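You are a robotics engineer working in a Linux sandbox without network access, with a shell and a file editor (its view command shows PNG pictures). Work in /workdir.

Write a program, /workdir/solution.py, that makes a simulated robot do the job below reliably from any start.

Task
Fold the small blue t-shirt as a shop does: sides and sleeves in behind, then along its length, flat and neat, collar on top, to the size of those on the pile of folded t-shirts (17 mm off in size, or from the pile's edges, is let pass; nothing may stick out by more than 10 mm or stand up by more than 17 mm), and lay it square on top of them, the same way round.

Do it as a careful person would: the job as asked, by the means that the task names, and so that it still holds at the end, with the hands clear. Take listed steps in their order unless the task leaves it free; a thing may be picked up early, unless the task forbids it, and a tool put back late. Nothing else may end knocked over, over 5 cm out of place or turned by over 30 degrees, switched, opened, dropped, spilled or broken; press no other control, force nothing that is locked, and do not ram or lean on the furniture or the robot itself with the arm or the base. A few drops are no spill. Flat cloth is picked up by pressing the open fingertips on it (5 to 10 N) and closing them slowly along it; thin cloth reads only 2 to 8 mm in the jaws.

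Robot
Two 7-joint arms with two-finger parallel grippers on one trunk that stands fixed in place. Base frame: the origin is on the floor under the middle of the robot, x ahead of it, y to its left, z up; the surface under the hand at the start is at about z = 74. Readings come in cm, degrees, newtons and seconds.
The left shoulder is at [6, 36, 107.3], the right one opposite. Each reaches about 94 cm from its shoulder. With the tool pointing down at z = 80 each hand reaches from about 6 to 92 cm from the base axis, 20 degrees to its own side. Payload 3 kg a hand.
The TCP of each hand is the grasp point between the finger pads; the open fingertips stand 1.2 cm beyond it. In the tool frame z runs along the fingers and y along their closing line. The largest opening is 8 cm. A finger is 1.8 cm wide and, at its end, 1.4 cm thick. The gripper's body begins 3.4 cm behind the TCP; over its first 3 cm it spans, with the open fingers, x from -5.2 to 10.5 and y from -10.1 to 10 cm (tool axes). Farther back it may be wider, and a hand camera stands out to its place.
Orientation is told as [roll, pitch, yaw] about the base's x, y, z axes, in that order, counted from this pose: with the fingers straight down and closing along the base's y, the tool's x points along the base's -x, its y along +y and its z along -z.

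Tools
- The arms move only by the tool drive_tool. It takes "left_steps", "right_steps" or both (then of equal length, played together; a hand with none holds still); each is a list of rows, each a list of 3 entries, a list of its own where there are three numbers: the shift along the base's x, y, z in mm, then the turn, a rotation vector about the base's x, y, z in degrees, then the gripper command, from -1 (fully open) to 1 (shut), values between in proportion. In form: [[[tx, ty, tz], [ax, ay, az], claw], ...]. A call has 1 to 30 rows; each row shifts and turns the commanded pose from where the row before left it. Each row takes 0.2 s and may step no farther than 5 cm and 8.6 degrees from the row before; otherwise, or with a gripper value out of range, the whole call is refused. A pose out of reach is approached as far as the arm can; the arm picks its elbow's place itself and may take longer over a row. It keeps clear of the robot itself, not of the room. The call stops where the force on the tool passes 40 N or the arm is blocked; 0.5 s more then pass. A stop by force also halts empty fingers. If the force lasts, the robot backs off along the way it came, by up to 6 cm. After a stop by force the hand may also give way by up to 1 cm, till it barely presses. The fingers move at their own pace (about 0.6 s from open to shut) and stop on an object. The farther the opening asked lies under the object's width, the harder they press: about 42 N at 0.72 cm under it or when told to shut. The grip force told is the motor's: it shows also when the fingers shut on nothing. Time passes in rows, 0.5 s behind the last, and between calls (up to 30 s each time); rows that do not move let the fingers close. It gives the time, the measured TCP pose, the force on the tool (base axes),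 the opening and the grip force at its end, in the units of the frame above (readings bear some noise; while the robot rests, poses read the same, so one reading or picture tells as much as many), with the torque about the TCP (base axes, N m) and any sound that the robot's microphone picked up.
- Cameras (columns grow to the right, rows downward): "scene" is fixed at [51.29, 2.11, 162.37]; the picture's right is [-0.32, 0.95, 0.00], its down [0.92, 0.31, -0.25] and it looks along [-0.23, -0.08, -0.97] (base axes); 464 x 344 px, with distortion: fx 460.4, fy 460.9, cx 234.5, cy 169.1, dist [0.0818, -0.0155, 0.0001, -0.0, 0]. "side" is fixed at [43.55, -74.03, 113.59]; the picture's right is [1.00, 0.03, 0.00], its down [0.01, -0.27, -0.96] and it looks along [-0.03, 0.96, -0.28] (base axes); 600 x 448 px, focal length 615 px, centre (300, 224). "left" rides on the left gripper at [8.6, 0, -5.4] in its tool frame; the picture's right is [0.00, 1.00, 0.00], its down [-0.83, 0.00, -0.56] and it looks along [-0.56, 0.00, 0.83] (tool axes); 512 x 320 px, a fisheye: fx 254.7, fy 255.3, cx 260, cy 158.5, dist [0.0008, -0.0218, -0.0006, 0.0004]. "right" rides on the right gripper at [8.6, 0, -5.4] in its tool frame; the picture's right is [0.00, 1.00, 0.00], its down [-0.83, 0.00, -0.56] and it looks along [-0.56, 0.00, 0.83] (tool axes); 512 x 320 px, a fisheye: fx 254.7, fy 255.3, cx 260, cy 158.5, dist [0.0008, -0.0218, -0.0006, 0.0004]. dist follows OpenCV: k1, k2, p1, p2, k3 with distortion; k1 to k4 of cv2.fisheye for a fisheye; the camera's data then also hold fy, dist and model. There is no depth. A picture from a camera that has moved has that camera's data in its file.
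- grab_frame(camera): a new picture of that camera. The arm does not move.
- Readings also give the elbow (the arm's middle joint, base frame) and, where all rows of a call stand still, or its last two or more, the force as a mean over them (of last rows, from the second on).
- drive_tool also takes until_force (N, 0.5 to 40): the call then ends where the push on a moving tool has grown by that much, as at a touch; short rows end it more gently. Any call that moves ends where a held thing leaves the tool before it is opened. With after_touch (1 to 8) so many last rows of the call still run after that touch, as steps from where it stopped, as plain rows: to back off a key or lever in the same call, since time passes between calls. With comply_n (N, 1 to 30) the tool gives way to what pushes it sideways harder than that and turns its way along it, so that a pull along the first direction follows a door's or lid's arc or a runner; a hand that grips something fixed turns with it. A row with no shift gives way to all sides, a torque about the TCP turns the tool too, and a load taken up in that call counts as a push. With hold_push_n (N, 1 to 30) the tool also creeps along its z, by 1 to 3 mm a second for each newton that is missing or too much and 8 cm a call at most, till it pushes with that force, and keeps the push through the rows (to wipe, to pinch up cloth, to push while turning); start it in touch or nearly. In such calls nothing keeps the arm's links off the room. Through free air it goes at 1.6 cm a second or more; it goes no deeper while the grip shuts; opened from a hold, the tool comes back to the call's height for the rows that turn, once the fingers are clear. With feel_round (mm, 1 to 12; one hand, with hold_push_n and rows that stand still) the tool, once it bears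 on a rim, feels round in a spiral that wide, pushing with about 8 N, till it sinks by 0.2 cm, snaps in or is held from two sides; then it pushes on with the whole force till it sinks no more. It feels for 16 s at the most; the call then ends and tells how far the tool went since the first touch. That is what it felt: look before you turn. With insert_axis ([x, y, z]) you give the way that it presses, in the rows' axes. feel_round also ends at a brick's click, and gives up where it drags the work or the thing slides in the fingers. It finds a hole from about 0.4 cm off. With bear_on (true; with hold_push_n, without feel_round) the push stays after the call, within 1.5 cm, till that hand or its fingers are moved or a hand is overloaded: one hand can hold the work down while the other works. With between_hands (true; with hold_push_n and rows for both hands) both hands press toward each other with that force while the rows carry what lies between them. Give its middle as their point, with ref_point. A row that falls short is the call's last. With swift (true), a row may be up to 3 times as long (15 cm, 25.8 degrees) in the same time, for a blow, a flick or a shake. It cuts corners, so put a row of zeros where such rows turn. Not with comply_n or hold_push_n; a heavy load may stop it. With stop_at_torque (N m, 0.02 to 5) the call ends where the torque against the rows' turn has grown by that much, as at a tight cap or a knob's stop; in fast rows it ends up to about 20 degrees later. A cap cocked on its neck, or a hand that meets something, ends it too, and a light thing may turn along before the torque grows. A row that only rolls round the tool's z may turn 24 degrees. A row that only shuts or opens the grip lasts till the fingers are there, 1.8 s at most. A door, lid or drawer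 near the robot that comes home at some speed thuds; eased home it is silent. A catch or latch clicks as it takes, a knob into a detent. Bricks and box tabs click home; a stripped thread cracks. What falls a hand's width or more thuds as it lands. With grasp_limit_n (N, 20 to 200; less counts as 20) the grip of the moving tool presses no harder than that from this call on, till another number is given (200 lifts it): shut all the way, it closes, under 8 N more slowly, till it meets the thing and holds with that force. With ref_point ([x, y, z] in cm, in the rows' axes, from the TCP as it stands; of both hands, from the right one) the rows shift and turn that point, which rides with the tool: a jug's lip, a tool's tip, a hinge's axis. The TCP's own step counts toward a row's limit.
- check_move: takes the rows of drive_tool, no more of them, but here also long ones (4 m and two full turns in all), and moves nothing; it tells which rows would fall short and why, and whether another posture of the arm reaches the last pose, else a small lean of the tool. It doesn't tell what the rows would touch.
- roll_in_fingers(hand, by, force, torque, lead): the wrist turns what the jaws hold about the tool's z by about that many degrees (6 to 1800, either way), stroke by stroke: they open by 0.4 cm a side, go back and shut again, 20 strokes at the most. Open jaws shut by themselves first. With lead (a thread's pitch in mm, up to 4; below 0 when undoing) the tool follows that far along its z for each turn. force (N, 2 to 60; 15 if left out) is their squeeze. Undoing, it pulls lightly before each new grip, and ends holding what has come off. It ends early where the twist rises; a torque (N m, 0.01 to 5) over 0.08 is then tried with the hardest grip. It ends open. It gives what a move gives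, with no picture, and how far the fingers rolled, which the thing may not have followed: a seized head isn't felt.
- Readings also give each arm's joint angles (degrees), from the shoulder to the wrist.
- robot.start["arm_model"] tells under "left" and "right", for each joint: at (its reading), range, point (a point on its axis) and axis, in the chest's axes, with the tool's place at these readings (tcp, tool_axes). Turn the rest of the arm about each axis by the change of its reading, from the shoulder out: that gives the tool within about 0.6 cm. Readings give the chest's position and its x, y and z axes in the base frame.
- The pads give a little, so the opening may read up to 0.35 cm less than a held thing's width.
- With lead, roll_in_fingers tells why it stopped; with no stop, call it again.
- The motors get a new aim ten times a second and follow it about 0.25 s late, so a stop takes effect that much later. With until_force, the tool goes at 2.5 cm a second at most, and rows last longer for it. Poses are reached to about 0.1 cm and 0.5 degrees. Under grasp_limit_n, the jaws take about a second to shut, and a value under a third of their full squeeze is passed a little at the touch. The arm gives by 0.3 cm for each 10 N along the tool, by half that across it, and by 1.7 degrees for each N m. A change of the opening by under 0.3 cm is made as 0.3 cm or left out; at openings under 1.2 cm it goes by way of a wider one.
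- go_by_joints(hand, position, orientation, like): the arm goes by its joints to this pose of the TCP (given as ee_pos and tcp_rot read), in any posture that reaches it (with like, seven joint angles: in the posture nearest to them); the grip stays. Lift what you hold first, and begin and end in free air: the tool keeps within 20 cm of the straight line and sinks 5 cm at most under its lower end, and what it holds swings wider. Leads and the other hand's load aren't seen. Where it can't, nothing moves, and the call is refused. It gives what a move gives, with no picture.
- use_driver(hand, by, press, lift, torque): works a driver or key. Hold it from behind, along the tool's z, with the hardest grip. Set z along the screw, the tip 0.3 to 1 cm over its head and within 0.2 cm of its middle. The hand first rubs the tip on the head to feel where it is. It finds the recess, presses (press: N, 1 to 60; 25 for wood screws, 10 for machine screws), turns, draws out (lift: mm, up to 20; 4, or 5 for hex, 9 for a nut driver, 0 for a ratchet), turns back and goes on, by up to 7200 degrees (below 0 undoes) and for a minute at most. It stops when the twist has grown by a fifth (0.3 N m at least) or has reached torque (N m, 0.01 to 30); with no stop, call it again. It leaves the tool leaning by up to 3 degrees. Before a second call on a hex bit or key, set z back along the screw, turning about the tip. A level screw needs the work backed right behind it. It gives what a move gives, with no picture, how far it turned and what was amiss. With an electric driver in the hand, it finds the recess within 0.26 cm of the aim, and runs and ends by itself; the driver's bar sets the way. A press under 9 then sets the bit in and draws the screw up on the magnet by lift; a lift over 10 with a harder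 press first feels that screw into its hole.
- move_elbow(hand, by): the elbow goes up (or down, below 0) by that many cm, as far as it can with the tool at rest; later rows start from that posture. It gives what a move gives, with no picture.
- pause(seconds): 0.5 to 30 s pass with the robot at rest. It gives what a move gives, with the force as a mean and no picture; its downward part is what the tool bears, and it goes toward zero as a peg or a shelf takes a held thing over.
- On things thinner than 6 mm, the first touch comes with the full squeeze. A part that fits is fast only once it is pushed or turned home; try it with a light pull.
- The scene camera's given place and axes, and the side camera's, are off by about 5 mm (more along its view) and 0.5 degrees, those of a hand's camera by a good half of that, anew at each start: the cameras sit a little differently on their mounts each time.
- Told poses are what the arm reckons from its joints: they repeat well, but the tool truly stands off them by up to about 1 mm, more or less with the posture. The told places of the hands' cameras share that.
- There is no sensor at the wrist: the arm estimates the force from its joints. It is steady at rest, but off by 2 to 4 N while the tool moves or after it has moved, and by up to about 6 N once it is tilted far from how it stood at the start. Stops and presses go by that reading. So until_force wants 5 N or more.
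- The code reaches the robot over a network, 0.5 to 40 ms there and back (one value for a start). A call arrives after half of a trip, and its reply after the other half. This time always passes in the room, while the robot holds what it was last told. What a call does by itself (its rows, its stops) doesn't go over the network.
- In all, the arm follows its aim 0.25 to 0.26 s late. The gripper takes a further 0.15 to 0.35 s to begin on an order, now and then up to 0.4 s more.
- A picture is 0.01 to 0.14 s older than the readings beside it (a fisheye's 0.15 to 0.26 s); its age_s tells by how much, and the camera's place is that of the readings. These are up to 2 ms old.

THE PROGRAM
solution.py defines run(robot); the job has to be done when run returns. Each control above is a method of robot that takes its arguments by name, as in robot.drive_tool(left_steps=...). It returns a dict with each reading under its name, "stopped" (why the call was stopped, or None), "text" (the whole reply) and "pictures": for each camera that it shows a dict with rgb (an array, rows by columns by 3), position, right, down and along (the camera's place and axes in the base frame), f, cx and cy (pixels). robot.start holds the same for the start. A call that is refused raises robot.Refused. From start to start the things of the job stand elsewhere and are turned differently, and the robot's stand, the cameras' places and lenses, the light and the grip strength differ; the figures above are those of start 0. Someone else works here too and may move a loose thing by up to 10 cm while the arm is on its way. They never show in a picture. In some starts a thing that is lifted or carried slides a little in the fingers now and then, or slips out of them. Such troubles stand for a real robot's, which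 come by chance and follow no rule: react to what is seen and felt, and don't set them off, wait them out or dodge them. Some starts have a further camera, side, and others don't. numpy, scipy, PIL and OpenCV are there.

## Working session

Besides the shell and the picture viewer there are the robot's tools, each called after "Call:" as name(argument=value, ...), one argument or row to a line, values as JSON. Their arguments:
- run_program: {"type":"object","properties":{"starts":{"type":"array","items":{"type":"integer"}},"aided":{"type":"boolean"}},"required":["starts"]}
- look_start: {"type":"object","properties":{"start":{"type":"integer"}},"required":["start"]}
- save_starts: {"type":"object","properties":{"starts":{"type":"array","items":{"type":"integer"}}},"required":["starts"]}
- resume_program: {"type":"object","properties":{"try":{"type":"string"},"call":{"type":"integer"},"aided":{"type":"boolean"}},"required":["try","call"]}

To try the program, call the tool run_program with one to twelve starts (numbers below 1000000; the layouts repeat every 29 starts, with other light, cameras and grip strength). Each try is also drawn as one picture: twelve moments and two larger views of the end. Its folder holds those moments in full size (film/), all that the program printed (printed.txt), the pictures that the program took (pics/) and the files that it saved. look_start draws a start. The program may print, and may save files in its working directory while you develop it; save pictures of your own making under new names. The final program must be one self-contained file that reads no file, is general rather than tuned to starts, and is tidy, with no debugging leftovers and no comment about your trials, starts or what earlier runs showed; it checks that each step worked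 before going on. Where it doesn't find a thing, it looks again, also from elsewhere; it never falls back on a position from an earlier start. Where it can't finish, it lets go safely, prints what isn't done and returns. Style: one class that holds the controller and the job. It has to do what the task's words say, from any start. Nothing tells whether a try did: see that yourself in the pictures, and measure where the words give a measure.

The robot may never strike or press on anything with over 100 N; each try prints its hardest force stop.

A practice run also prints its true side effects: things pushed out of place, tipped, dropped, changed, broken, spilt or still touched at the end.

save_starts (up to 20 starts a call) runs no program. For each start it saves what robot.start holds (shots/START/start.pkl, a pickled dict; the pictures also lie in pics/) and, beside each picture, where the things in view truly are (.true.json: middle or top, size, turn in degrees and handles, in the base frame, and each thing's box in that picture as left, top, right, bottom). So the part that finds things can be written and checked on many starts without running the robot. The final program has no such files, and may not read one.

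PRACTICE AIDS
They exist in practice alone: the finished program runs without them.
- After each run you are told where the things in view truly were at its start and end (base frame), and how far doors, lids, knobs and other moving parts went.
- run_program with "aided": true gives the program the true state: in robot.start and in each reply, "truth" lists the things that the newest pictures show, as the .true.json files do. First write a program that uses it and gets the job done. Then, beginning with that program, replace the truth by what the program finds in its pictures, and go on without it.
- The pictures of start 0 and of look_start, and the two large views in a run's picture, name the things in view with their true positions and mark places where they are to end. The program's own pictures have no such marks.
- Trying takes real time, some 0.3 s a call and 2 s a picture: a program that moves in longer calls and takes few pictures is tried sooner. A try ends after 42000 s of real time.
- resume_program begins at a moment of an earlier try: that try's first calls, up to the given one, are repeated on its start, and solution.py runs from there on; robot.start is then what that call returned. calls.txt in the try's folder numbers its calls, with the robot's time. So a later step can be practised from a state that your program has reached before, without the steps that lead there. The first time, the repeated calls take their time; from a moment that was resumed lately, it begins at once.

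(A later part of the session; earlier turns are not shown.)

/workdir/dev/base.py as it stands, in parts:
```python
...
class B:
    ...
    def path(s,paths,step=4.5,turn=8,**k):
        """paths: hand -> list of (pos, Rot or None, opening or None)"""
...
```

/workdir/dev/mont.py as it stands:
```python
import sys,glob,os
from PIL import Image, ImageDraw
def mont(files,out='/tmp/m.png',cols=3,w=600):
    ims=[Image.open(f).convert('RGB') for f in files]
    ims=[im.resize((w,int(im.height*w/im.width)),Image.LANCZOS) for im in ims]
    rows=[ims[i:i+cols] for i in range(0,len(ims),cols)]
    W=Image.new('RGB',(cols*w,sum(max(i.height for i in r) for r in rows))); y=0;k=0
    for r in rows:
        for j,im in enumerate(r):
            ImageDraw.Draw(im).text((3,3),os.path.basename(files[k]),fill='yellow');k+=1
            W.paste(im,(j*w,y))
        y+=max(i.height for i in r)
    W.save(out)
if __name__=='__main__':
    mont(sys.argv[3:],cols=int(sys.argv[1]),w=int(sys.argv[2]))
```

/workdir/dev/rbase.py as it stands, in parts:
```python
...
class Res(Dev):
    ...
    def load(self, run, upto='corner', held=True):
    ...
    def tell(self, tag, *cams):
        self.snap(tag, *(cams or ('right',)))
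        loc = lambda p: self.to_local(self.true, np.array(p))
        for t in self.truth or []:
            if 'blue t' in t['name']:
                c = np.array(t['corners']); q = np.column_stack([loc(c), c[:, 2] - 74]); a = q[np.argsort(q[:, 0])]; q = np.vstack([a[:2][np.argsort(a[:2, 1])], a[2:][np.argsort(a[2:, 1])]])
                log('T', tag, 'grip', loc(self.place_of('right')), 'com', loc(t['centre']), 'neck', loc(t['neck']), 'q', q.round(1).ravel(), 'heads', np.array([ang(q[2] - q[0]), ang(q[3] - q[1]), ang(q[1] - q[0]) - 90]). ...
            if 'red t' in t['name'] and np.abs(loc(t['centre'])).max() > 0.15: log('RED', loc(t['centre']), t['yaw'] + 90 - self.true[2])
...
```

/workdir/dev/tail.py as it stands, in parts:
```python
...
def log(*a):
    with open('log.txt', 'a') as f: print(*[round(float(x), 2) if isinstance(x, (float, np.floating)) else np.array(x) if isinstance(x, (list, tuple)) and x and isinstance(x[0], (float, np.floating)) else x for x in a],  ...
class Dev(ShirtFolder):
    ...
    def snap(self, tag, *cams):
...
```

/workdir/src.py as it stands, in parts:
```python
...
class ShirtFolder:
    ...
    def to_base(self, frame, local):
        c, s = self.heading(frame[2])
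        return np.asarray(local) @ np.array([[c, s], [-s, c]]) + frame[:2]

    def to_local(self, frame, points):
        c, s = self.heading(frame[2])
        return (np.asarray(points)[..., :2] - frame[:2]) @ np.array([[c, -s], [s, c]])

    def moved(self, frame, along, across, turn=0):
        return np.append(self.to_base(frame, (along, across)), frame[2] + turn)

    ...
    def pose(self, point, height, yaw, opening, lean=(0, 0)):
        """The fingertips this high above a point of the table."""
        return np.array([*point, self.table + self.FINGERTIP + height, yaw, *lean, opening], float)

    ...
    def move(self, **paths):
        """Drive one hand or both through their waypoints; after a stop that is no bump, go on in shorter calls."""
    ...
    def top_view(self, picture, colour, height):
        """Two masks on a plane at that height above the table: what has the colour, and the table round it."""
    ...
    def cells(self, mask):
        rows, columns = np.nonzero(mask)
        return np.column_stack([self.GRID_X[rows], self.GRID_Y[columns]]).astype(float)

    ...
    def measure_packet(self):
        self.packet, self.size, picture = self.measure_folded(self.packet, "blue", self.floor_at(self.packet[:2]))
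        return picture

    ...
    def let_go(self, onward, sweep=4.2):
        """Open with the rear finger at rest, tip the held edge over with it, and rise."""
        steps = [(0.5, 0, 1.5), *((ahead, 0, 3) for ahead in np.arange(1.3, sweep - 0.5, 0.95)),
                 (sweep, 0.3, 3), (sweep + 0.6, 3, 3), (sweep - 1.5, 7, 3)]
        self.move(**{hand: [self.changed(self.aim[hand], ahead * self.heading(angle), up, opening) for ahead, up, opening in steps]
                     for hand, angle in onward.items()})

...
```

```bash
cd /workdir; for d in runs/024_* runs/025_*; do echo $d; grep -E "^(T |RED|off|pinch|measure|EXC|  t=)" $d/log.txt | cut -c1-260; done; rm -f /tmp/m.png; python3 dev/mont.py 4 400 runs/024_*/*{drawn,pinched,pulled,end}_right.png runs/024_*/*{drawn,pinched,pulled,end}_side.png runs/025_*/*{drawn,pinched,pulled,end}_right.png runs/025_*/*{drawn,pinched,pulled,end}_side.png
```

```text
runs/024_start114
  t=155.4  |r [53.15, -42.35, 80.56] err[-0.    0.04 -0.07] F[0.7, -1.0, 1.6] o0.46 g39
  t=157.2  |r [51.95, -43.38, 87.38] err[-0.08  0.   -0.25] F[1.0, -0.6, 1.3] o2.97 g0
  t=159.5  |r [58.73, -34.88, 103.6] err[-0.01  0.07 -0.16] F[-1.1, -0.8, 0.4] o3.97 g0
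measure_folded blue [ 61.27 -34.11   7.86] [22.92 20.24]
T drawn grip [-2.67 -0.09] com [-0.86  1.23] neck [10.79  2.32] q [ -9.7  -9.2   5.5 -11.9   9.3   4.8  11.   -8.2   4.6   9.   12.1   5.2] heads [2.7 7.6 6.7] top 7.5
off 1.6
  t=162.5  |r [65.37, -42.35, 87.06] err[-0.07  0.03 -0.27] F[0.1, 0.0, -0.9] o3.35 g0
  t=164.4  |r [65.51, -42.33, 79.94] err[0.07 0.05 0.36] F[-2.6, -2.2, 12.5] o3.38 g1
  t=166.6  |r [65.37, -40.9, 79.97] err[ 0.16 -0.2   0.39] F[-1.5, -7.0, 14.1] o0.35 g39
pinch [(0.35, 39.1)]
T pinched grip [ 3.75 -6.33] com [-0.76  1.23] neck [10.78  2.03] q [ -9.6  -9.    5.  -11.8   9.2   5.   10.3  -8.6   4.7   9.2  11.7   5.4] heads [1.2 6.7 6.8] top 7.5
  t=168.2  |r [65.4, -41.92, 80.18] err[ 0.02  0.04 -0.2 ] F[-0.7, 0.2, 1.9] o0.35 g39
T pulled grip [ 3.75 -7.36] com [-0.76  1.03] neck [10.77  1.83] q [ -9.7  -9.    4.9 -11.7   9.2   5.5  10.4  -8.9   4.2   9.3  11.    6.1] heads [0.3 4.8 6.2] top 8.1
  t=170.2  |r [65.49, -43.41, 87.17] err[-0.1   0.04 -0.21] F[0.0, 0.6, 1.6] o3.05 g0
  t=172.1  |r [59.14, -34.33, 103.53] err[ 0.02  0.07 -0.23] F[0.8, -1.8, 1.3] o4.05 g0
measure_folded blue [ 61.34 -34.39   6.21] [22.86 20.19]
T end grip [-2.25  0.45] com [-0.76  1.13] neck [10.86  1.62] q [ -9.8  -9.    4.8 -11.8   9.2   5.1  11.1  -8.2   4.4   9.3  11.4   5.7] heads [2.1 5.9 6.2] top 7.6
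runs/025_start123
  t=160.7  |r [48.16, -36.83, 80.35] err[ 0.01 -0.02 -0.28] F[2.7, 0.1, 5.4] o0.65 g11
  t=162.4  |r [46.58, -36.93, 87.16] err[-0.09  0.08 -0.47] F[1.0, 0.5, -0.1] o3.04 g0
  t=165.3  |r [57.11, -34.08, 103.3] err[-0.03  0.03 -0.46] F[-0.1, 2.1, -0.8] o4.07 g0
measure_folded blue [ 58.53 -36.93 -38.29] [21.97 19.36]
T drawn grip [-2.64 -0.05] com [ 0.12 -1.56] neck [11.77 -3.66] q [-11.5  -8.5   4.8  -9.2   8.7   4.9   9.4 -12.4   3.8  12.2   6.4   5.5] heads [-10.6  -6.1  -7.5] top 7.3
off -2.96
  t=168.0  |r [66.0, -32.29, 86.83] err[-0.04 -0.04 -0.5 ] F[-0.1, 0.9, 0.7] o3.34 g0
  t=169.2  |r [66.02, -32.27, 86.85] err[-0.02 -0.02 -0.48] F[1.0, 0.4, -0.3] o3.34 g0
  t=171.2  |r [66.1, -32.27, 79.91] err[ 0.06 -0.02  0.33] F[-4.6, 0.5, 18.8] o3.42 g2
  t=173.3  |r [65.3, -33.35, 80.02] err[0.31 0.24 0.44] F[-0.1, 3.3, 19.5] o0.42 g28
pinch [(0.42, 28.4)]
T pinched grip [4.  4.8] com [ 0.21 -1.51] neck [11.78 -3.3 ] q [-11.4  -8.5   5.1  -8.5   8.9   5.7   9.5 -12.3   3.6  11.4   7.1   5.7] heads [-10.4  -5.2  -9.4] top 7.5
  t=174.9  |r [66.39, -31.76, 80.19] err[-0.07 -0.03 -0.19] F[-2.7, -2.6, 7.6] o0.42 g28
T pulled grip [4.12 6.72] com [ 0.46 -0.77] neck [11.85 -1.86] q [-10.8  -8.    6.8  -8.7   9.    5.3   9.6 -11.7   3.7  11.5   8.8   5.1] heads [-10.3  -0.6  -7.1] top 8.0
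  t=176.7  |r [67.3, -30.47, 86.81] err[-0.09  0.08 -0.57] F[-0.4, 0.3, -0.6] o3.00 g0
  t=178.7  |r [56.75, -35.64, 103.24] err[-0.08 -0.05 -0.52] F[-0.9, 1.2, -0.5] o3.84 g0
measure_folded blue [ 59.94 -35.62 -34.13] [21.43 19.81]
T end grip [-2.15 -1.57] com [0.75 0.1 ] neck [12.07 -0.68] q [-10.4  -7.3   6.8  -8.9   9.7   4.9  10.3 -10.8   4.4  12.1  10.    4.1] heads [-9.6  0.6 -5.2] top 8.0
```

View /tmp/m.png

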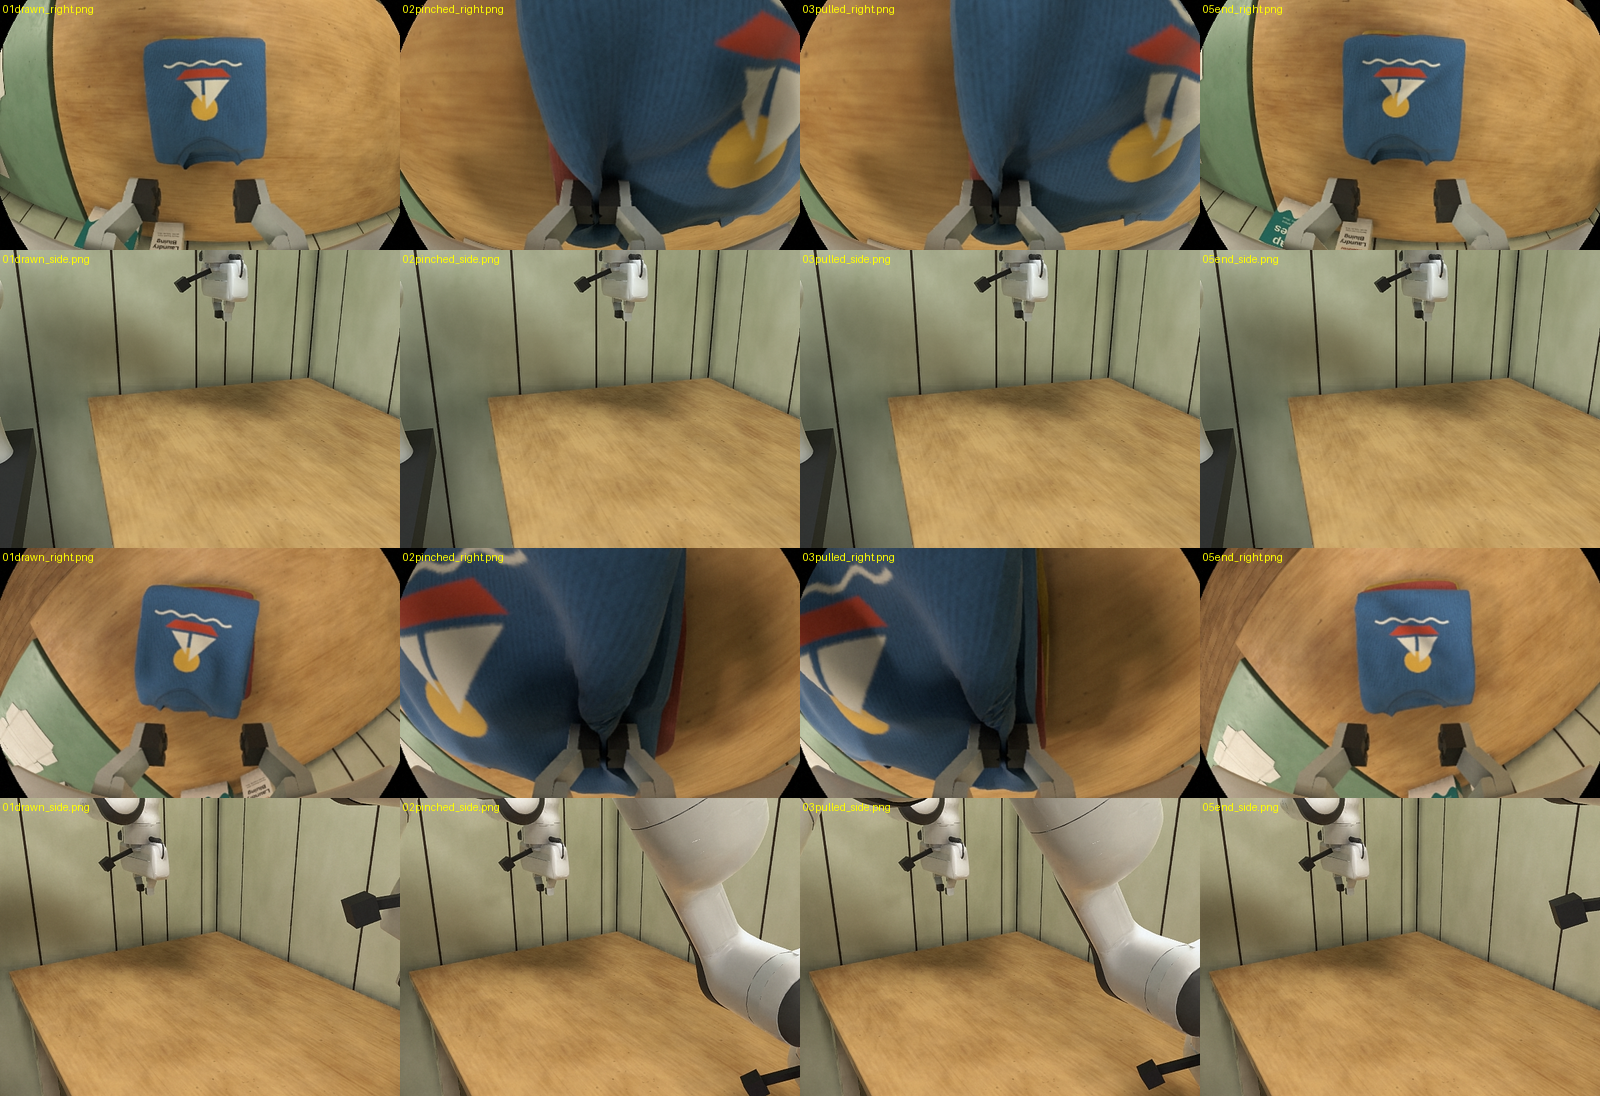

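```bash
cd /workdir; cat > dev/x10.py <<'EOF'
def go(s):
    s.load('018')
    held = s.to_local(s.packet, s.aim['right'])
    track = s.moved(s.pile, *(held - 0.2), 40)
    begin, aside = s.to_local(track, s.aim['right']); turn = s.packet[2] - s.pile[2]
    def at(togo, height, aside=0, turn=0): return s.pose(s.to_base(track, (togo, aside)), height, s.pile[2] - 50 + turn, 0)
    s.move(right=[at(begin, h, aside, turn) for h in (2, 5, 8, 11, 14, 17, 20, 23)]); s.tell('h23', 'right', 'scene')
    s.move(right=[at(begin, h, aside, turn) for h in (26, 29, 32, 33)] + [at(t, 33, 0) for t in np.linspace(begin, 27, 4)]); s.tell('h33', 'right', 'scene')
    s.move(right=[at(t, h) for t, h in ((26.5, 31), (26, 29.5), (25, 28), (23.5, 26.5), (22, 25))]); s.tell('h25', 'right', 'scene')
    s.move(right=[at(t, s.rise + 1.3 + 0.92 * t) for t in np.linspace(20, 12, 5)]); s.tell('d12', 'right', 'scene')
    s.move(right=[at(t, s.rise + 1.3 + 0.92 * t) for t in np.linspace(10, 0, 6)])
    s.packet = s.pile.copy(); s.let_go({'right': s.pile[2] + 220}, 3.0)
    s.measure_packet(); s.tell('end', 'right', 'scene')
EOF
cat src.py dev/tail.py dev/rbase.py dev/x10.py > solution.py
```

```text
(no output)
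```

Call:
resume_program(
  try="018_start114",
  call=85,
  aided=true,
)

```text
start 114: the program ran to its end; ended at 165 s after 18 calls; force stops 0; side effects: none; picture: runs/026_start114/film.png
truly, at the start (base frame, cm): small blue t-shirt middle [59.1, 15.5, 74.2], its own corners (two of the hem, then the upper outer ends) [[36.9, -2.4, 74.2], [35.1, 30.9, 74.2], [69.2, 41.3, 74.3], [71.9, -9.1, 74.3]], the middle of its top edge [79.4, 16.6, 74.2], 100% lying open; folded red t-shirt middle [61.4, -34.7, 77.1], turned -88.0 degrees; folded yellow t-shirt middle [61.3, -34.2, 75.0], turned -90.0 degrees
truly, at the end (base frame, cm): small blue t-shirt middle [60.8, -31.7, 78.8], its own corners (two of the hem, then the upper outer ends) [[65.2, -23.3, 75.0], [65.7, -33.0, 78.9], [62.8, -30.6, 80.0], [69.3, -16.4, 74.1]], the middle of its top edge [68.2, -30.6, 78.3], 33% lying open; folded red t-shirt middle [61.4, -34.7, 77.1], turned -88.0 degrees; folded yellow t-shirt middle [61.3, -34.2, 75.0], turned -90.0 degrees
```

```bash
cd /workdir; for d in runs/026_*; do echo $d; grep -E "^(T |RED|off|pinch|measure|EXC|STOP)" $d/log.txt | cut -c1-260; done; rm -f /tmp/m.png; python3 dev/mont.py 5 380 runs/026_*/*{h23,h33,h25,d12,end}_right.png runs/026_*/0?{h23,h33,h25,d12,end}_scene.png
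```

```text
runs/026_start114
T h23 grip [16.94 14.17] com [16.66 15.83] neck [19.93 12.11] q [10.9 25.1 11.2 13.5 25.5 11.2 17.6  5.8  7.5 26.4 10.3  5.5] heads [-70.8 -49.8 -81.1] top 24.0
T h33 grip [11.57 10.57] com [11.43 12.21] neck [13.22  8.84] q [ 2.  13.6  9.4 11.6 22.3  8.3 14.3  2.7 17.5 21.   7.3 15.4] heads [-41.6 -58.  -47.9] top 34.0
T h25 grip [7.86 7.26] com [7.64 9.54] neck [10.53  6.54] q [-1.8 11.5  1.5  6.6 20.5  2.1  9.1 -1.2  9.5 16.9  3.4  7.3] heads [-49.4 -58.9 -43.1] top 25.9
T d12 grip [0.42 0.56] com [3.64 6.68] neck [10.73  6.53] q [-0.4 -2.3  6.6 -4.6 14.1  0.5 12.3 -2.   4.6 14.8 13.5  0.5] heads [ 1.2 -1.7 14.5] top 17.4
measure_folded blue [ 61.28 -31.26  21.13] [22.89 22.14]
T end grip [-2.71 -0.16] com [-0.49  3.02] neck [6.94 3.86] q [-9.5 -9.2  5.7 -5.3 14.8  1.8 10.2 -4.6  4.3  8.  19.   0.2] heads [ 13.1  17.7 -10. ] top 9.9
```

View /tmp/m.png

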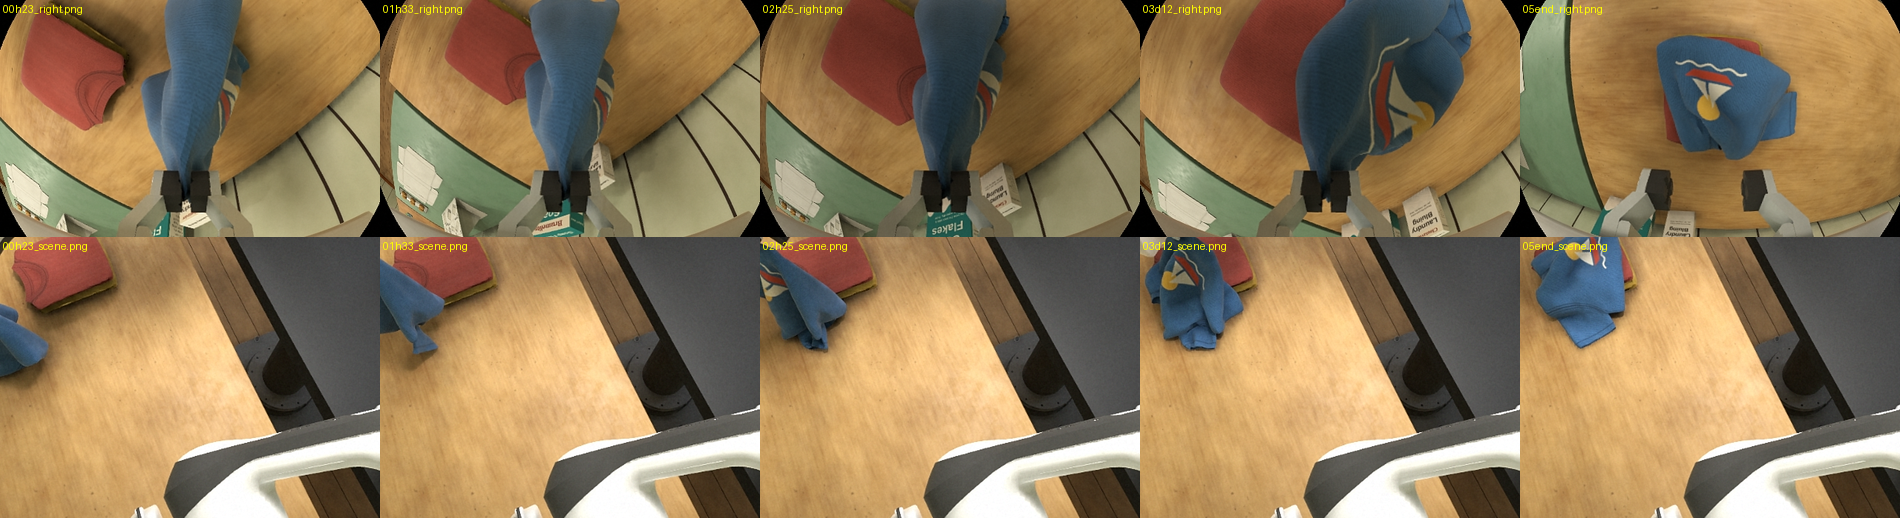

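```bash
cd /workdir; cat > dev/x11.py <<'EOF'
def tail_of(s, track, grip):
    points = s.to_local(track, s.cells(s.top_view(s.snap('d', 'right')[0], 'blue', 0.7)[0])) - grip
    points = points[(np.abs(points[:, 1]) < points[:, 0]) & (points[:, 0] < 27)]
    radius = np.linalg.norm(points, axis=1)
    return points[radius > np.percentile(radius, 99.7) - 1.5].mean(axis=0) + grip
def draw(s):
    held = s.to_local(s.packet, s.aim['right'])
    track = s.moved(s.pile, *(held - 0.2), 40)
    begin, aside = s.to_local(track, s.aim['right']); turn = s.packet[2] - s.pile[2]
    axle = aside + 18 * np.sin(np.radians(turn)); bias = 0; togo = begin
    def at(togo, aside):
        height = min(2 + 3.3 * (begin - togo), s.rise + np.interp(togo, *PROFILE))
        return s.pose(s.to_base(track, (togo, aside)), height, s.pile[2] - 50 + turn * np.clip((togo - 12) / (begin - 12), 0, 1), 0)
    for stop in (24.5, 19.5, 14.5, 9):
        fade = np.exp((4 - togo) / 10)
        steer = np.clip(-bias * (1 if stop > 10 else 0.5) - axle * fade / (1 - fade), -4.5, 4.5)
        way = np.linspace(togo, stop, 6); lat = np.interp(way, (togo - 3, togo), (steer, aside)); path = []
        for a, b, l in zip(way, way[1:], lat[1:]):
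            axle += (l + bias - axle) * (a - b) / 10; path.append(at(b, l))
        s.move(right=([at(togo, aside)] if togo == begin else []) + path); togo, aside = stop, steer
        if stop > 10:
            tail = tail_of(s, track, (togo, aside)); seen = 0.72 * (tail[1] + TARGET) + 0.28 * aside
            bias += 1.3 * (seen - axle); log('steer', stop, steer, 'tail', tail, 'pred', axle, 'seen', seen, 'bias', bias); axle = seen
        if stop < 15: s.tell('d%d' % stop)
    s.move(right=[at(t, aside * np.clip((t - 1) / 6, 0, 1)) for t in (7, 5.5, 4)]); s.tell('d4')
    s.move(right=[at(t, aside * np.clip((t - 1) / 6, 0, 1)) for t in (2.5, 1, 0)])
    s.packet = s.pile.copy(); s.let_go({'right': s.pile[2] + 220}, 3.0)
TARGET = 0.6
PROFILE = ((0, 2, 9.5, 14.5), (1.3, 2.5, 2.5, 10))
def go(s):
    s.load('018'); draw(s); s.measure_packet(); s.tell('end')
EOF
cat src.py dev/tail.py dev/rbase.py dev/x11.py > solution.py
```

```text
(no output)
```

Call:
resume_program(
  try="018_start114",
  call=85,
  aided=true,
)

```text
start 114: the program ran to its end; ended at 165 s after 16 calls; force stops 0; side effects: none; picture: runs/027_start114/film.png
truly, at the start (base frame, cm): small blue t-shirt middle [59.1, 15.5, 74.2], its own corners (two of the hem, then the upper outer ends) [[36.9, -2.4, 74.2], [35.1, 30.9, 74.2], [69.2, 41.3, 74.3], [71.9, -9.1, 74.3]], the middle of its top edge [79.4, 16.6, 74.2], 100% lying open; folded red t-shirt middle [61.4, -34.7, 77.1], turned -88.0 degrees; folded yellow t-shirt middle [61.3, -34.2, 75.0], turned -90.0 degrees
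truly, at the end (base frame, cm): small blue t-shirt middle [60.7, -33.9, 79.2], its own corners (two of the hem, then the upper outer ends) [[66.9, -31.4, 79.3], [68.1, -34.9, 78.9], [65.4, -31.3, 78.8], [64.8, -36.3, 79.8]], the middle of its top edge [70.9, -33.1, 76.4], 29% lying open; folded red t-shirt middle [58.9, -36.5, 77.1], turned -88.0 degrees; folded yellow t-shirt middle [61.2, -34.3, 75.0], turned -90.0 degrees
```

Call:
resume_program(
  try="018_start123",
  call=86,
  aided=true,
)

```text
start 123: the program ran to its end; ended at 171 s after 16 calls; force stops 0; side effects: none; picture: runs/028_start123/film.png
truly, at the start (base frame, cm): small blue t-shirt middle [60.2, 17.3, 74.2], its own corners (two of the hem, then the upper outer ends) [[40.9, -3.7, 74.2], [34.1, 28.9, 74.2], [66.3, 44.4, 74.3], [76.6, -5.1, 74.3]], the middle of its top edge [80.1, 21.4, 74.2], 100% lying open; folded red t-shirt middle [59.4, -35.4, 77.1], turned -121.0 degrees; folded yellow t-shirt middle [59.2, -34.6, 75.0], turned -124.0 degrees
truly, at the end (base frame, cm): small blue t-shirt middle [59.0, -35.5, 79.2], its own corners (two of the hem, then the upper outer ends) [[66.8, -36.3, 79.5], [64.2, -40.5, 78.8], [65.9, -35.5, 78.6], [61.4, -41.2, 79.8]], the middle of its top edge [67.5, -41.8, 76.1], 29% lying open; folded red t-shirt middle [56.0, -35.8, 77.1], turned -127.0 degrees; folded yellow t-shirt middle [58.7, -34.8, 75.0], turned -125.0 degrees
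```

```bash
cd /workdir; for d in runs/027_* runs/028_*; do echo $d; grep -E "^(T |RED|steer|measure|EXC|STOP)" $d/log.txt | cut -c1-260; done; rm -f /tmp/m.png; python3 dev/mont.py 4 450 runs/027_*/0?{d14,d9,d4,end}_right.png runs/028_*/0?{d14,d9,d4,end}_right.png
```

```text
runs/027_start114
steer 24.5 0.08 tail [40.54  0.86] pred -0.52 seen 1.07 bias 2.06
steer 19.5 -2.22 tail [36.88  0.89] pred 0.72 seen 0.45 bias 1.7
steer 14.5 -1.82 tail [34.03  0.65] pred 0.19 seen 0.39 bias 1.97
T d14 grip [3.47 0.92] com [8.54 6.81] neck [18.89  8.05] q [ 4.6 -0.9 11.9 -2.  13.9  5.2 18.6 -1.5  0.8 17.2 17.6  0.7] heads [-2.8 11.  24.1] top 15.1
T d9 grip [-1.12 -2.28] com [6.5  5.68] neck [16.84  6.62] q [-0.3 -3.9  5.8 -3.8 13.1  2.4 17.1 -2.1  1.  16.6 15.4  1.2] heads [ 5.9  6.4 11.6] top 7.6
RED [-0.41 -0.19] 0.0
T d4 grip [-5.21 -5.06] com [2.71 3.01] neck [11.3   2.71] q [-4.3 -6.7  5.9 -7.5 11.3  4.3 13.1 -5.6  1.6 12.6 12.4  1.1] heads [ 3.6  3.1 10.1] top 7.6
RED [-2.56 -1.71] 0.0
measure_folded blue [ 60.46 -34.79   4.97] [21.   19.73]
T end grip [-2.74 -0.13] com [-0.67  0.82] neck [9.55 1.27] q [-10.   -9.2   5.5 -11.1   9.2   4.1  10.4  -8.8   3.7   9.5  11.    4. ] heads [1.1 5.  3.3] top 7.1
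RED [-2.56 -1.71] 0.0
runs/028_start123
steer 24.5 -0.48 tail [41.22  3.11] pred 2.92 seen 2.53 bias -0.5
steer 19.5 0.12 tail [37.69  2.32] pred 1.3 seen 2.14 bias 0.59
steer 14.5 -1.16 tail [34.62  1.74] pred 1.11 seen 1.36 bias 0.9
T d14 grip [2.73 1.64] com [7.9  7.43] neck [18.29  8.78] q [ 2.7  0.2 12.2 -4.5 11.9  3.3 18.3 -0.4  1.2 16.  18.7  0.3] heads [-2.3 18.4 31.4] top 15.1
T d9 grip [-1.41 -2.04] com [6.38 5.7 ] neck [16.29  6.29] q [-1.8 -2.8  5.5 -4.8 11.8  1.  16.7 -2.2  0.8 16.2 15.8  1. ] heads [ 1.9 10.7 11.5] top 7.5
T d4 grip [-5.57 -4.81] com [3.1  2.21] neck [12.38  1.72] q [-6.  -5.7  5.5 -7.3 10.6  2.5 13.  -7.   1.7 14.1 11.1  1.9] heads [-3.9  1.6  4.4] top 7.5
RED [-2.71 -2.09] -6.0
measure_folded blue [ 58.44 -35.7  -33.94] [21.38 18.84]
T end grip [-2.69 -0.02] com [-0.29 -0.29] neck [10.24 -1.31] q [-11.2  -8.4   4.8 -10.6   8.9   4.8  10.1 -10.2   4.1  10.9   8.5   4.5] heads [-5.1 -1.1 -2. ] top 7.1
RED [-2.71 -2.09] -6.0
```

View /tmp/m.png

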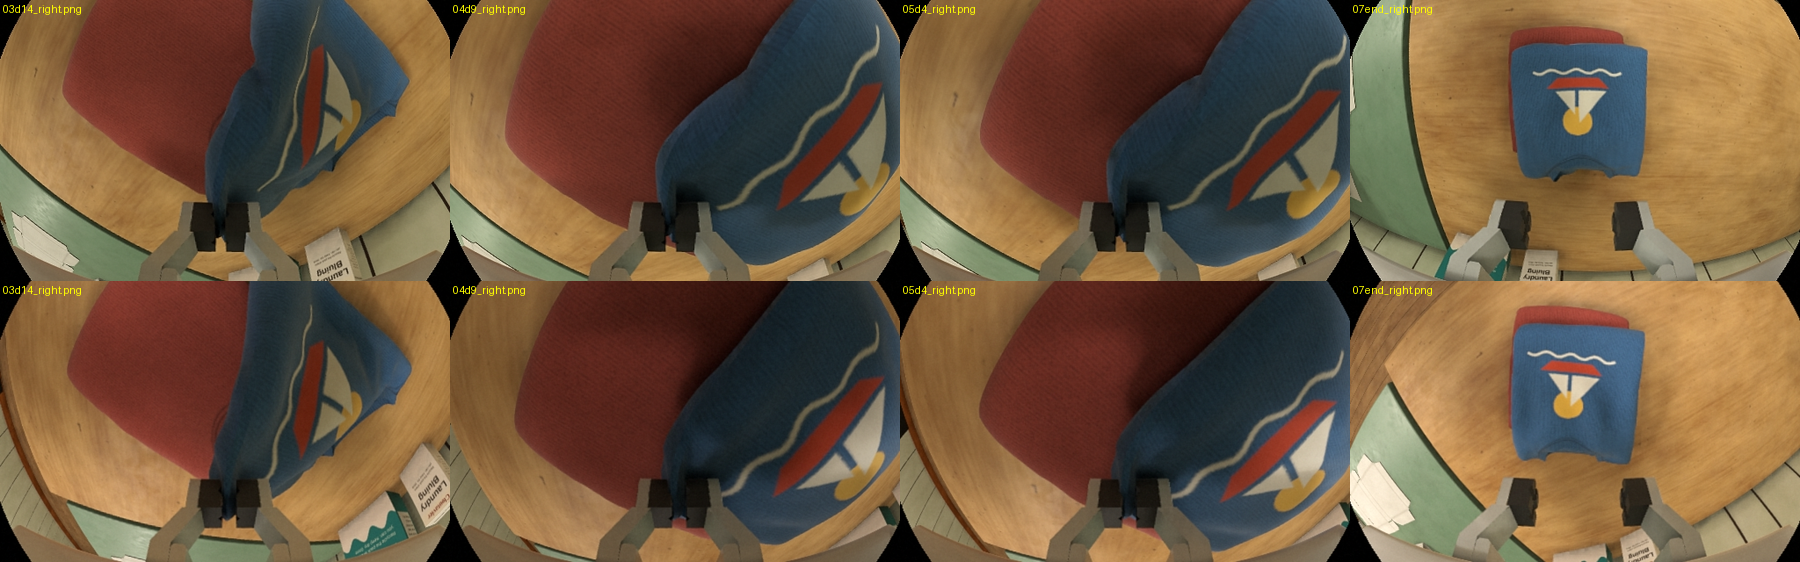

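```bash
cd /workdir; python3 dev/lenfold.py runs/018_start{88,140,127,119,133,114,87,129,122,106,123} | cut -c1-260; cat dev/skew.py; python3 dev/skew.py runs/018_start{88,140,127,119,133,114,87,129,122,106,123}
```

```text
018_start88 pile [23.2 19.2] w [19.2 19.1] | before neck [43.4 -0.1] hemflap [0.9 0.1] cor [ 0.5 -9.2  0.5  9.4 42.7 -9.3 42.9  9.0]
      hands [39.9 -0.0  0.4  0.7] [ 1.9 -0.9  0.3  0.7] after neck [-2.8 -1.6] hemflap [ 1.9 -0.0] cor [-2.0 -9.9 -2.9  7.5 19.5 -9.5 18.8  9.3] size [23.9 19.7] dh 1.2
018_start140 pile [23.1 19.1] w [18.8 19.2] | before neck [43.4 -0.1] hemflap [ 1.1 -0.2] cor [ 0.7 -8.6  0.7  9.0 42.6 -8.9 42.9  9.1]
      hands [39.6 -0.1  0.6  0.4] [ 1.9 -1.0  0.6  0.3] after neck [-3.3 -1.1] hemflap [ 2.1 -0.2] cor [-2.3 -9.2 -3.2  7.5 19.0 -9.6 18.7  9.3] size [23.8 19.4] dh 0.3
018_start127 pile [22.7 18.8] w [18.0 18.5] | before neck [43.2 -0.5] hemflap [1.2 0.4] cor [ 0.1 -8.4  0.6  8.6 42.5 -9.2 42.7  8.8]
      hands [39.4 -0.1  0.4  0.4] [ 2.4 -0.9  0.4  0.4] after neck [-3.6 -1.5] hemflap [2.1 0.6] cor [-2.8 -9.4 -3.5  7.1 18.6 -9.2 18.0  9.5] size [24.1 18.7] dh 3.0
018_start119 pile [22.4 18.5] w [17.6 19.3] | before neck [43.4 -0.2] hemflap [ 1.6 -0.2] cor [ 0.4 -8.1  1.0  9.0 42.7 -9.2 42.9  8.7]
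      hands [39.4 -0.1  0.8  0.9] [ 3.1 -0.9  0.4  0.5] after neck [-1.2 -1.3] hemflap [ 1.9 -0.4] cor [ -0.3 -10.0  -0.9   7.7  19.4  -9.4  19.7   8.3] size [22.5 18.5] dh 1.3
018_start133 pile [23.0 19.1] w [18.0 19.0] | before neck [43.5 -0.2] hemflap [1.2 0.1] cor [ 0.5 -8.6  0.4  8.7 42.8 -9.3 42.8  9.0]
      hands [39.5 -0.1  0.8  0.7] [ 1.8 -1.0  0.4  0.7] after neck [-2.8 -1.7] hemflap [1.4 0.2] cor [ -1.4 -10.6  -2.7   7.5  19.1  -9.7  18.4   9.2] size [23.6 19.4] dh 1.9
018_start114 pile [22.9 19.0] w [18.1 19.6] | before neck [43.3 -0.1] hemflap [ 0.9 -0.2] cor [ 0.2 -8.4  0.2  8.3 42.6 -9.3 42.7  8.9]
      hands [39.4 -0.0  0.4  0.6] [ 2.0 -0.8  0.4  0.5] after neck [-3.4 -2.2] hemflap [ 2.1 -0.2] cor [ -2.2 -11.0  -3.6   6.9  18.8  -9.8  18.4   9.0] size [24.0 19.5] dh 2.0
018_start87 pile [22.9 19.1] w [18.1 18.3] | before neck [43.5  0.0] hemflap [1.0 0.5] cor [ 0.4 -8.2  0.3  9.2 42.8 -9.1 42.8  9.2]
      hands [39.8  0.1  0.3  0.3] [ 2.3 -0.8  0.3  0.3] after neck [-2.1 -1.0] hemflap [2.2 0.6] cor [-0.8 -9.9 -2.1  7.9 20.0 -9.5 19.1  9.5] size [23.3 19.7] dh 2.5
018_start129 pile [23.0 19.0] w [18.7 18.4] | before neck [43.5 -0.1] hemflap [ 0.9 -0.2] cor [ 0.5 -9.1  0.5  8.5 42.8 -9.2 42.8  8.9]
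      hands [39.5 -0.0  0.5  0.4] [ 1.9 -0.9  0.5  0.3] after neck [-2.7 -1.1] hemflap [ 2.1 -0.7] cor [ -1.5 -10.3  -2.7   6.7  19.6 -10.0  18.5   8.8] size [23.6 19.0] dh 2.2
018_start122 pile [22.8 18.9] w [17.8 19.2] | before neck [43.4 -0.5] hemflap [ 1.0 -0.4] cor [ 0.3 -8.7  0.3  8.3 42.7 -9.6 42.8  8.8]
      hands [39.6  0.1  0.4  0.9] [ 2.4 -0.8  0.4  0.4] after neck [-3.2 -1.3] hemflap [1.8 0.3] cor [-1.0 -9.4 -0.8  8.0 18.4 -9.3 18.8  9.4] size [23.2 18.6] dh 2.3
018_start106 pile [22.9 18.9] w [18.8 19.1] | before neck [43.4 -0.4] hemflap [ 0.8 -0.0] cor [ 0.1 -8.6  0.2  8.4 42.5 -9.2 42.8  8.8]
      hands [39.7 -0.1  0.4  0.3] [ 2.3 -0.9  0.4  0.3] after neck [-3.0 -2.1] hemflap [1.7 0.9] cor [ -2.4 -10.0  -3.5   6.5  18.3  -9.2  18.1   9.6] size [24.0 19.2] dh 0.9
018_start123 pile [23.0 19.0] w [18.5 18.6] | before neck [43.8  0.6] hemflap [ 1.0 -0.1] cor [ 0.7 -8.7  0.6  8.7 42.7 -9.0 43.6  8.8]
      hands [39.7  0.0  0.7  0.7] [ 2.1 -0.9  0.7  0.7] after neck [-3.1 -1.2] hemflap [ 2.6 -0.9] cor [ -1.7 -10.2  -2.8   7.5  19.8  -9.3  19.1   8.3] size [24.2 18.8] dh 1.4
import sys,re,numpy as np,ast
np.set_printoptions(precision=1,suppress=True,linewidth=200)
def R(a): a=np.radians(a); return np.array([[np.cos(a),-np.sin(a)],[np.sin(a),np.cos(a)]])
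def nums(l): return np.array([float(x) for x in re.findall(r'-?\d+\.?\d*',l)])
for d in sys.argv[1:]:
    T=None; off=None; red=None; out=[]; strip=None
    for l in open(d+'/log.txt'):
        if 'Tblue' in l: v=nums(l); T=dict(c=v[:3],own=v[3:15].reshape(4,3),neck=v[15:18],top=v[18],cor=v[19:31].reshape(4,3))
        if 'Tred' in l: red=nums(l)
        if (l.startswith('square_up') or l.startswith('strip [')) and T and np.linalg.norm(T['neck'][:2]-T['own'][0,:2])>35 and np.linalg.norm(nums(l)[:2]-T['own'][:2,:2].mean(0))<4:
            strip=nums(l); loc=lambda p:(p[...,:2]-strip[:2])@R(strip[2]); off=loc(T['own'][:2]).mean(0)[1]; s0=f"strip w{strip[-2:]} neck{loc(T['neck'])} hem{loc(T['own'][:2]).ravel()} slv{loc(T['own'][2:]).ravel()}"
        if l.startswith('measure_folded blue') or l.startswith('blue ['):
            v=nums(l); k=(T['neck'][:2]-T['own'][:2,:2].mean(0))@R(v[2]); out.append(f"[{v[3]:.1f}x{v[4]:.1f} k{k[1]-off:+.1f} a{k[0]:.1f} z{T['top']-74:.1f}]"); last=v
    if not out: continue
    print(d,s0); print('    ',*out)
    loc=lambda p:(p[...,:2]-red[:2])@R(red[3])
    print('     seen centre',loc(last),'dhead %.1f'%(last[2]-red[3]),'corners',*loc(T['cor']),'neck',loc(T['neck']))
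runs/018_start88 strip w[19.2 19.1] neck[43.4 -0.1] hem[ 0.8 -3.1  1.   3.3] slv[34.2 -4.4 34.3  5. ]
     [23.9x19.7 k+1.5 a4.8 z3.5] [23.4x19.7 k+1.1 a4.8 z3.3] [23.5x19.8 k+1.2 a4.8 z3.3] [23.3x19.6 k-0.1 a4.7 z7.3]
     seen centre [-0.5 -0.2] dhead -0.1 corners [ 9.9 -9.7] [10.5  8.8] [-11.4   9.4] [-11.6  -9. ] neck [10.6 -0.2]
runs/018_start140 strip w[18.8 19.2] neck[43.4 -0.1] hem[ 1.1 -2.6  1.1  2.1] slv[34.2 -4.1 33.7  5.6]
     [23.8x19.4 k+1.1 a5.4 z3.4] [23.4x19.6 k+0.8 a5.2 z3.2] [23.6x19.6 k+0.8 a5.2 z3.1] [23.6x19.8 k-0.2 a5.3 z7.3]
     seen centre [-0.2  0.7] dhead 3.5 corners [-10.4  -9.2] [11.3 -7.7] [ 9.7 10.7] [-11.9   9.2] neck [11.1  1.4]
runs/018_start127 strip w[18.  18.5] neck[43.2 -0.5] hem[ 0.8 -2.   1.6  2.8] slv[34.3 -4.5 33.8  5.4]
     [24.1x18.7 k+1.4 a5.8 z3.6] [23.1x18.9 k+1.3 a5.9 z3.7] [23.2x19.0 k+1.4 a5.8 z3.5] [23.2x19.0 k+0.6 a5.6 z7.4]
     seen centre [-0.   0.2] dhead 2.1 corners [10.7 -8.4] [10.3  9.2] [-11.2   9.2] [-11.2  -8.3] neck [11.1  1. ]
runs/018_start119 strip w[17.6 19.3] neck[43.4 -0.2] hem[ 1.1 -1.9  2.   1.5] slv[34.4 -5.5 34.5  5.1]
     [22.5x18.5 k+1.0 a3.1 z4.3] [21.7x18.7 k+0.5 a3.4 z3.6] [21.9x18.9 k+0.7 a3.3 z3.6] [21.4x19.0 k-0.9 a2.7 z7.9]
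     seen centre [-1.   0.7] dhead 3.9 corners [ 9.  -7.7] [ 7.6 10.8] [-12.   9.] [-11.7  -8.1] neck [8.9 0.8]
runs/018_start133 strip w[18. 19.] neck[43.5 -0.2] hem[ 1.1 -2.3  1.2  2.5] slv[34.2 -4.1 34.3  5. ]
     [23.6x19.4 k+1.6 a4.2 z3.8] [22.6x19.3 k+1.4 a4.3 z3.3] [22.8x19.3 k+1.3 a4.2 z3.3] [22.8x19.7 k+0.4 a4.4 z7.6]
     seen centre [0.5 0.1] dhead -0.6 corners [10.4 -9.4] [11.   9.4] [-10.3   9.9] [-10.4  -8.8] neck [11.4  0.2]
runs/018_start114 strip w[18.1 19.6] neck[43.3 -0.1] hem[ 1.2 -2.2  0.6  1.8] slv[34.3 -4.2 34.3  4.5]
     [24.0x19.5 k+2.1 a5.5 z3.4] [23.3x19.6 k+1.7 a5.5 z3.3] [22.7x19.6 k+1.8 a5.5 z3.2] [22.9x20.1 k+0.2 a5.1 z7.4]
     seen centre [-0.3  1.1] dhead 6.9 corners [-10.2  -8.7] [11.1 -7.6] [ 8.9 12.4] [-11.9   9.3] neck [11.   2.6]
runs/018_start87 strip w[18.1 18.3] neck[43.5  0. ] hem[ 1.2 -2.1  0.8  3.2] slv[34.3 -3.6 34.   4.5]
     [23.3x19.7 k+1.0 a4.4 z3.8] [22.8x19.7 k+0.8 a4.4 z3.3] [22.7x19.7 k+1.0 a4.4 z3.3] [22.8x19.5 k+0.7 a4.7 z7.5]
     seen centre [0.6 0.1] dhead -0.4 corners [10.7 -9.2] [10.7  9.6] [-10.5  10. ] [-10.9  -8.4] neck [11.5  0.3]
runs/018_start129 strip w[18.7 18.4] neck[43.5 -0.1] hem[ 1.2 -2.9  0.6  2.5] slv[34.2 -5.2 34.7  3.6]
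     [23.6x19.0 k+0.4 a4.9 z4.0] [22.7x19.0 k+0.4 a5.0 z3.5] [22.9x19.0 k+0.4 a5.0 z3.4] [22.5x19.8 k-1.0 a4.7 z7.4]
     seen centre [ 0.3 -0.7] dhead -3.9 corners [-11.   -8.8] [  9.5 -10.2] [10.9  7.6] [-10.3   9.7] neck [10.8 -2. ]
runs/018_start122 strip w[17.8 19.2] neck[43.4 -0.5] hem[ 0.8 -2.6  1.2  1.8] slv[34.3 -4.3 34.2  5. ]
     [23.2x18.6 k+1.9 a5.1 z3.8] [23.0x18.6 k+1.6 a5.0 z3.6] [23.1x18.7 k+1.8 a5.0 z3.6] [22.6x19.4 k+0.5 a4.7 z7.9]
     seen centre [ 0.6 -0.1] dhead -1.4 corners [-11.2  -8.4] [ 9.9 -8.2] [10.6  9.2] [-9.6  9.7] neck [11.4 -0.2]
runs/018_start106 strip w[18.8 19.1] neck[43.4 -0.4] hem[ 0.7 -2.3  0.8  2.2] slv[34.2 -4.8 33.9  5.1]
     [24.0x19.2 k+3.0 a4.8 z3.5] [23.6x19.4 k+2.6 a5.1 z3.3] [23.6x19.5 k+2.7 a5.1 z3.2] [23.3x19.6 k+2.8 a5.2 z7.3]
     seen centre [-0.7  0.2] dhead 0.9 corners [-11.3  -8.9] [10.5 -8.2] [10.2 10.2] [-10.7   9.4] neck [10.9  2. ]
runs/018_start123 strip w[18.5 18.6] neck[43.8  0.6] hem[ 1.3 -2.5  0.8  2.4] slv[35.1 -4.2 34.5  4.9]
     [24.2x18.8 k+0.3 a5.8 z3.7] [23.6x19.0 k+0.3 a5.6 z3.7] [23.3x18.9 k+0.3 a5.6 z3.7] [21.7x19.1 k-1.2 a4.2 z7.3]
     seen centre [ 0.9 -1.2] dhead -6.1 corners [ 11.1 -11.5] [13.1  7.4] [-8.4  9.1] [-10.3  -8.4] neck [12.3 -2.5]
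```

```bash
cd /workdir && rm -f /tmp/m.png; F=""; for s in 88 140 127 119 133 114 87 129 122 106 123; do n=$(grep -B8 -m1 "^measure_folded blue" runs/018_start$s/log.txt | grep "  look" | tail -1 | awk '{printf "%02d",$2}'); F="$F runs/018_start$s/${n}look_right.png"; done; python3 - $F <<'EOF'
import sys,cv2,numpy as np
ims=[]
for f in sys.argv[1:]:
    im=cv2.imread(f)[20:250,140:380]; im=cv2.resize(im,None,fx=1.7,fy=1.7,interpolation=cv2.INTER_CUBIC); cv2.putText(im,f.split('start')[1].split('/')[0],(5,20),0,.7,(0,255,255),2); ims.append(im)
while len(ims)%4: ims.append(ims[0]*0)
cv2.imwrite('/tmp/m.png',np.vstack([np.hstack(ims[i:i+4]) for i in range(0,len(ims),4)]))
EOF
```

```text
(no output)
```

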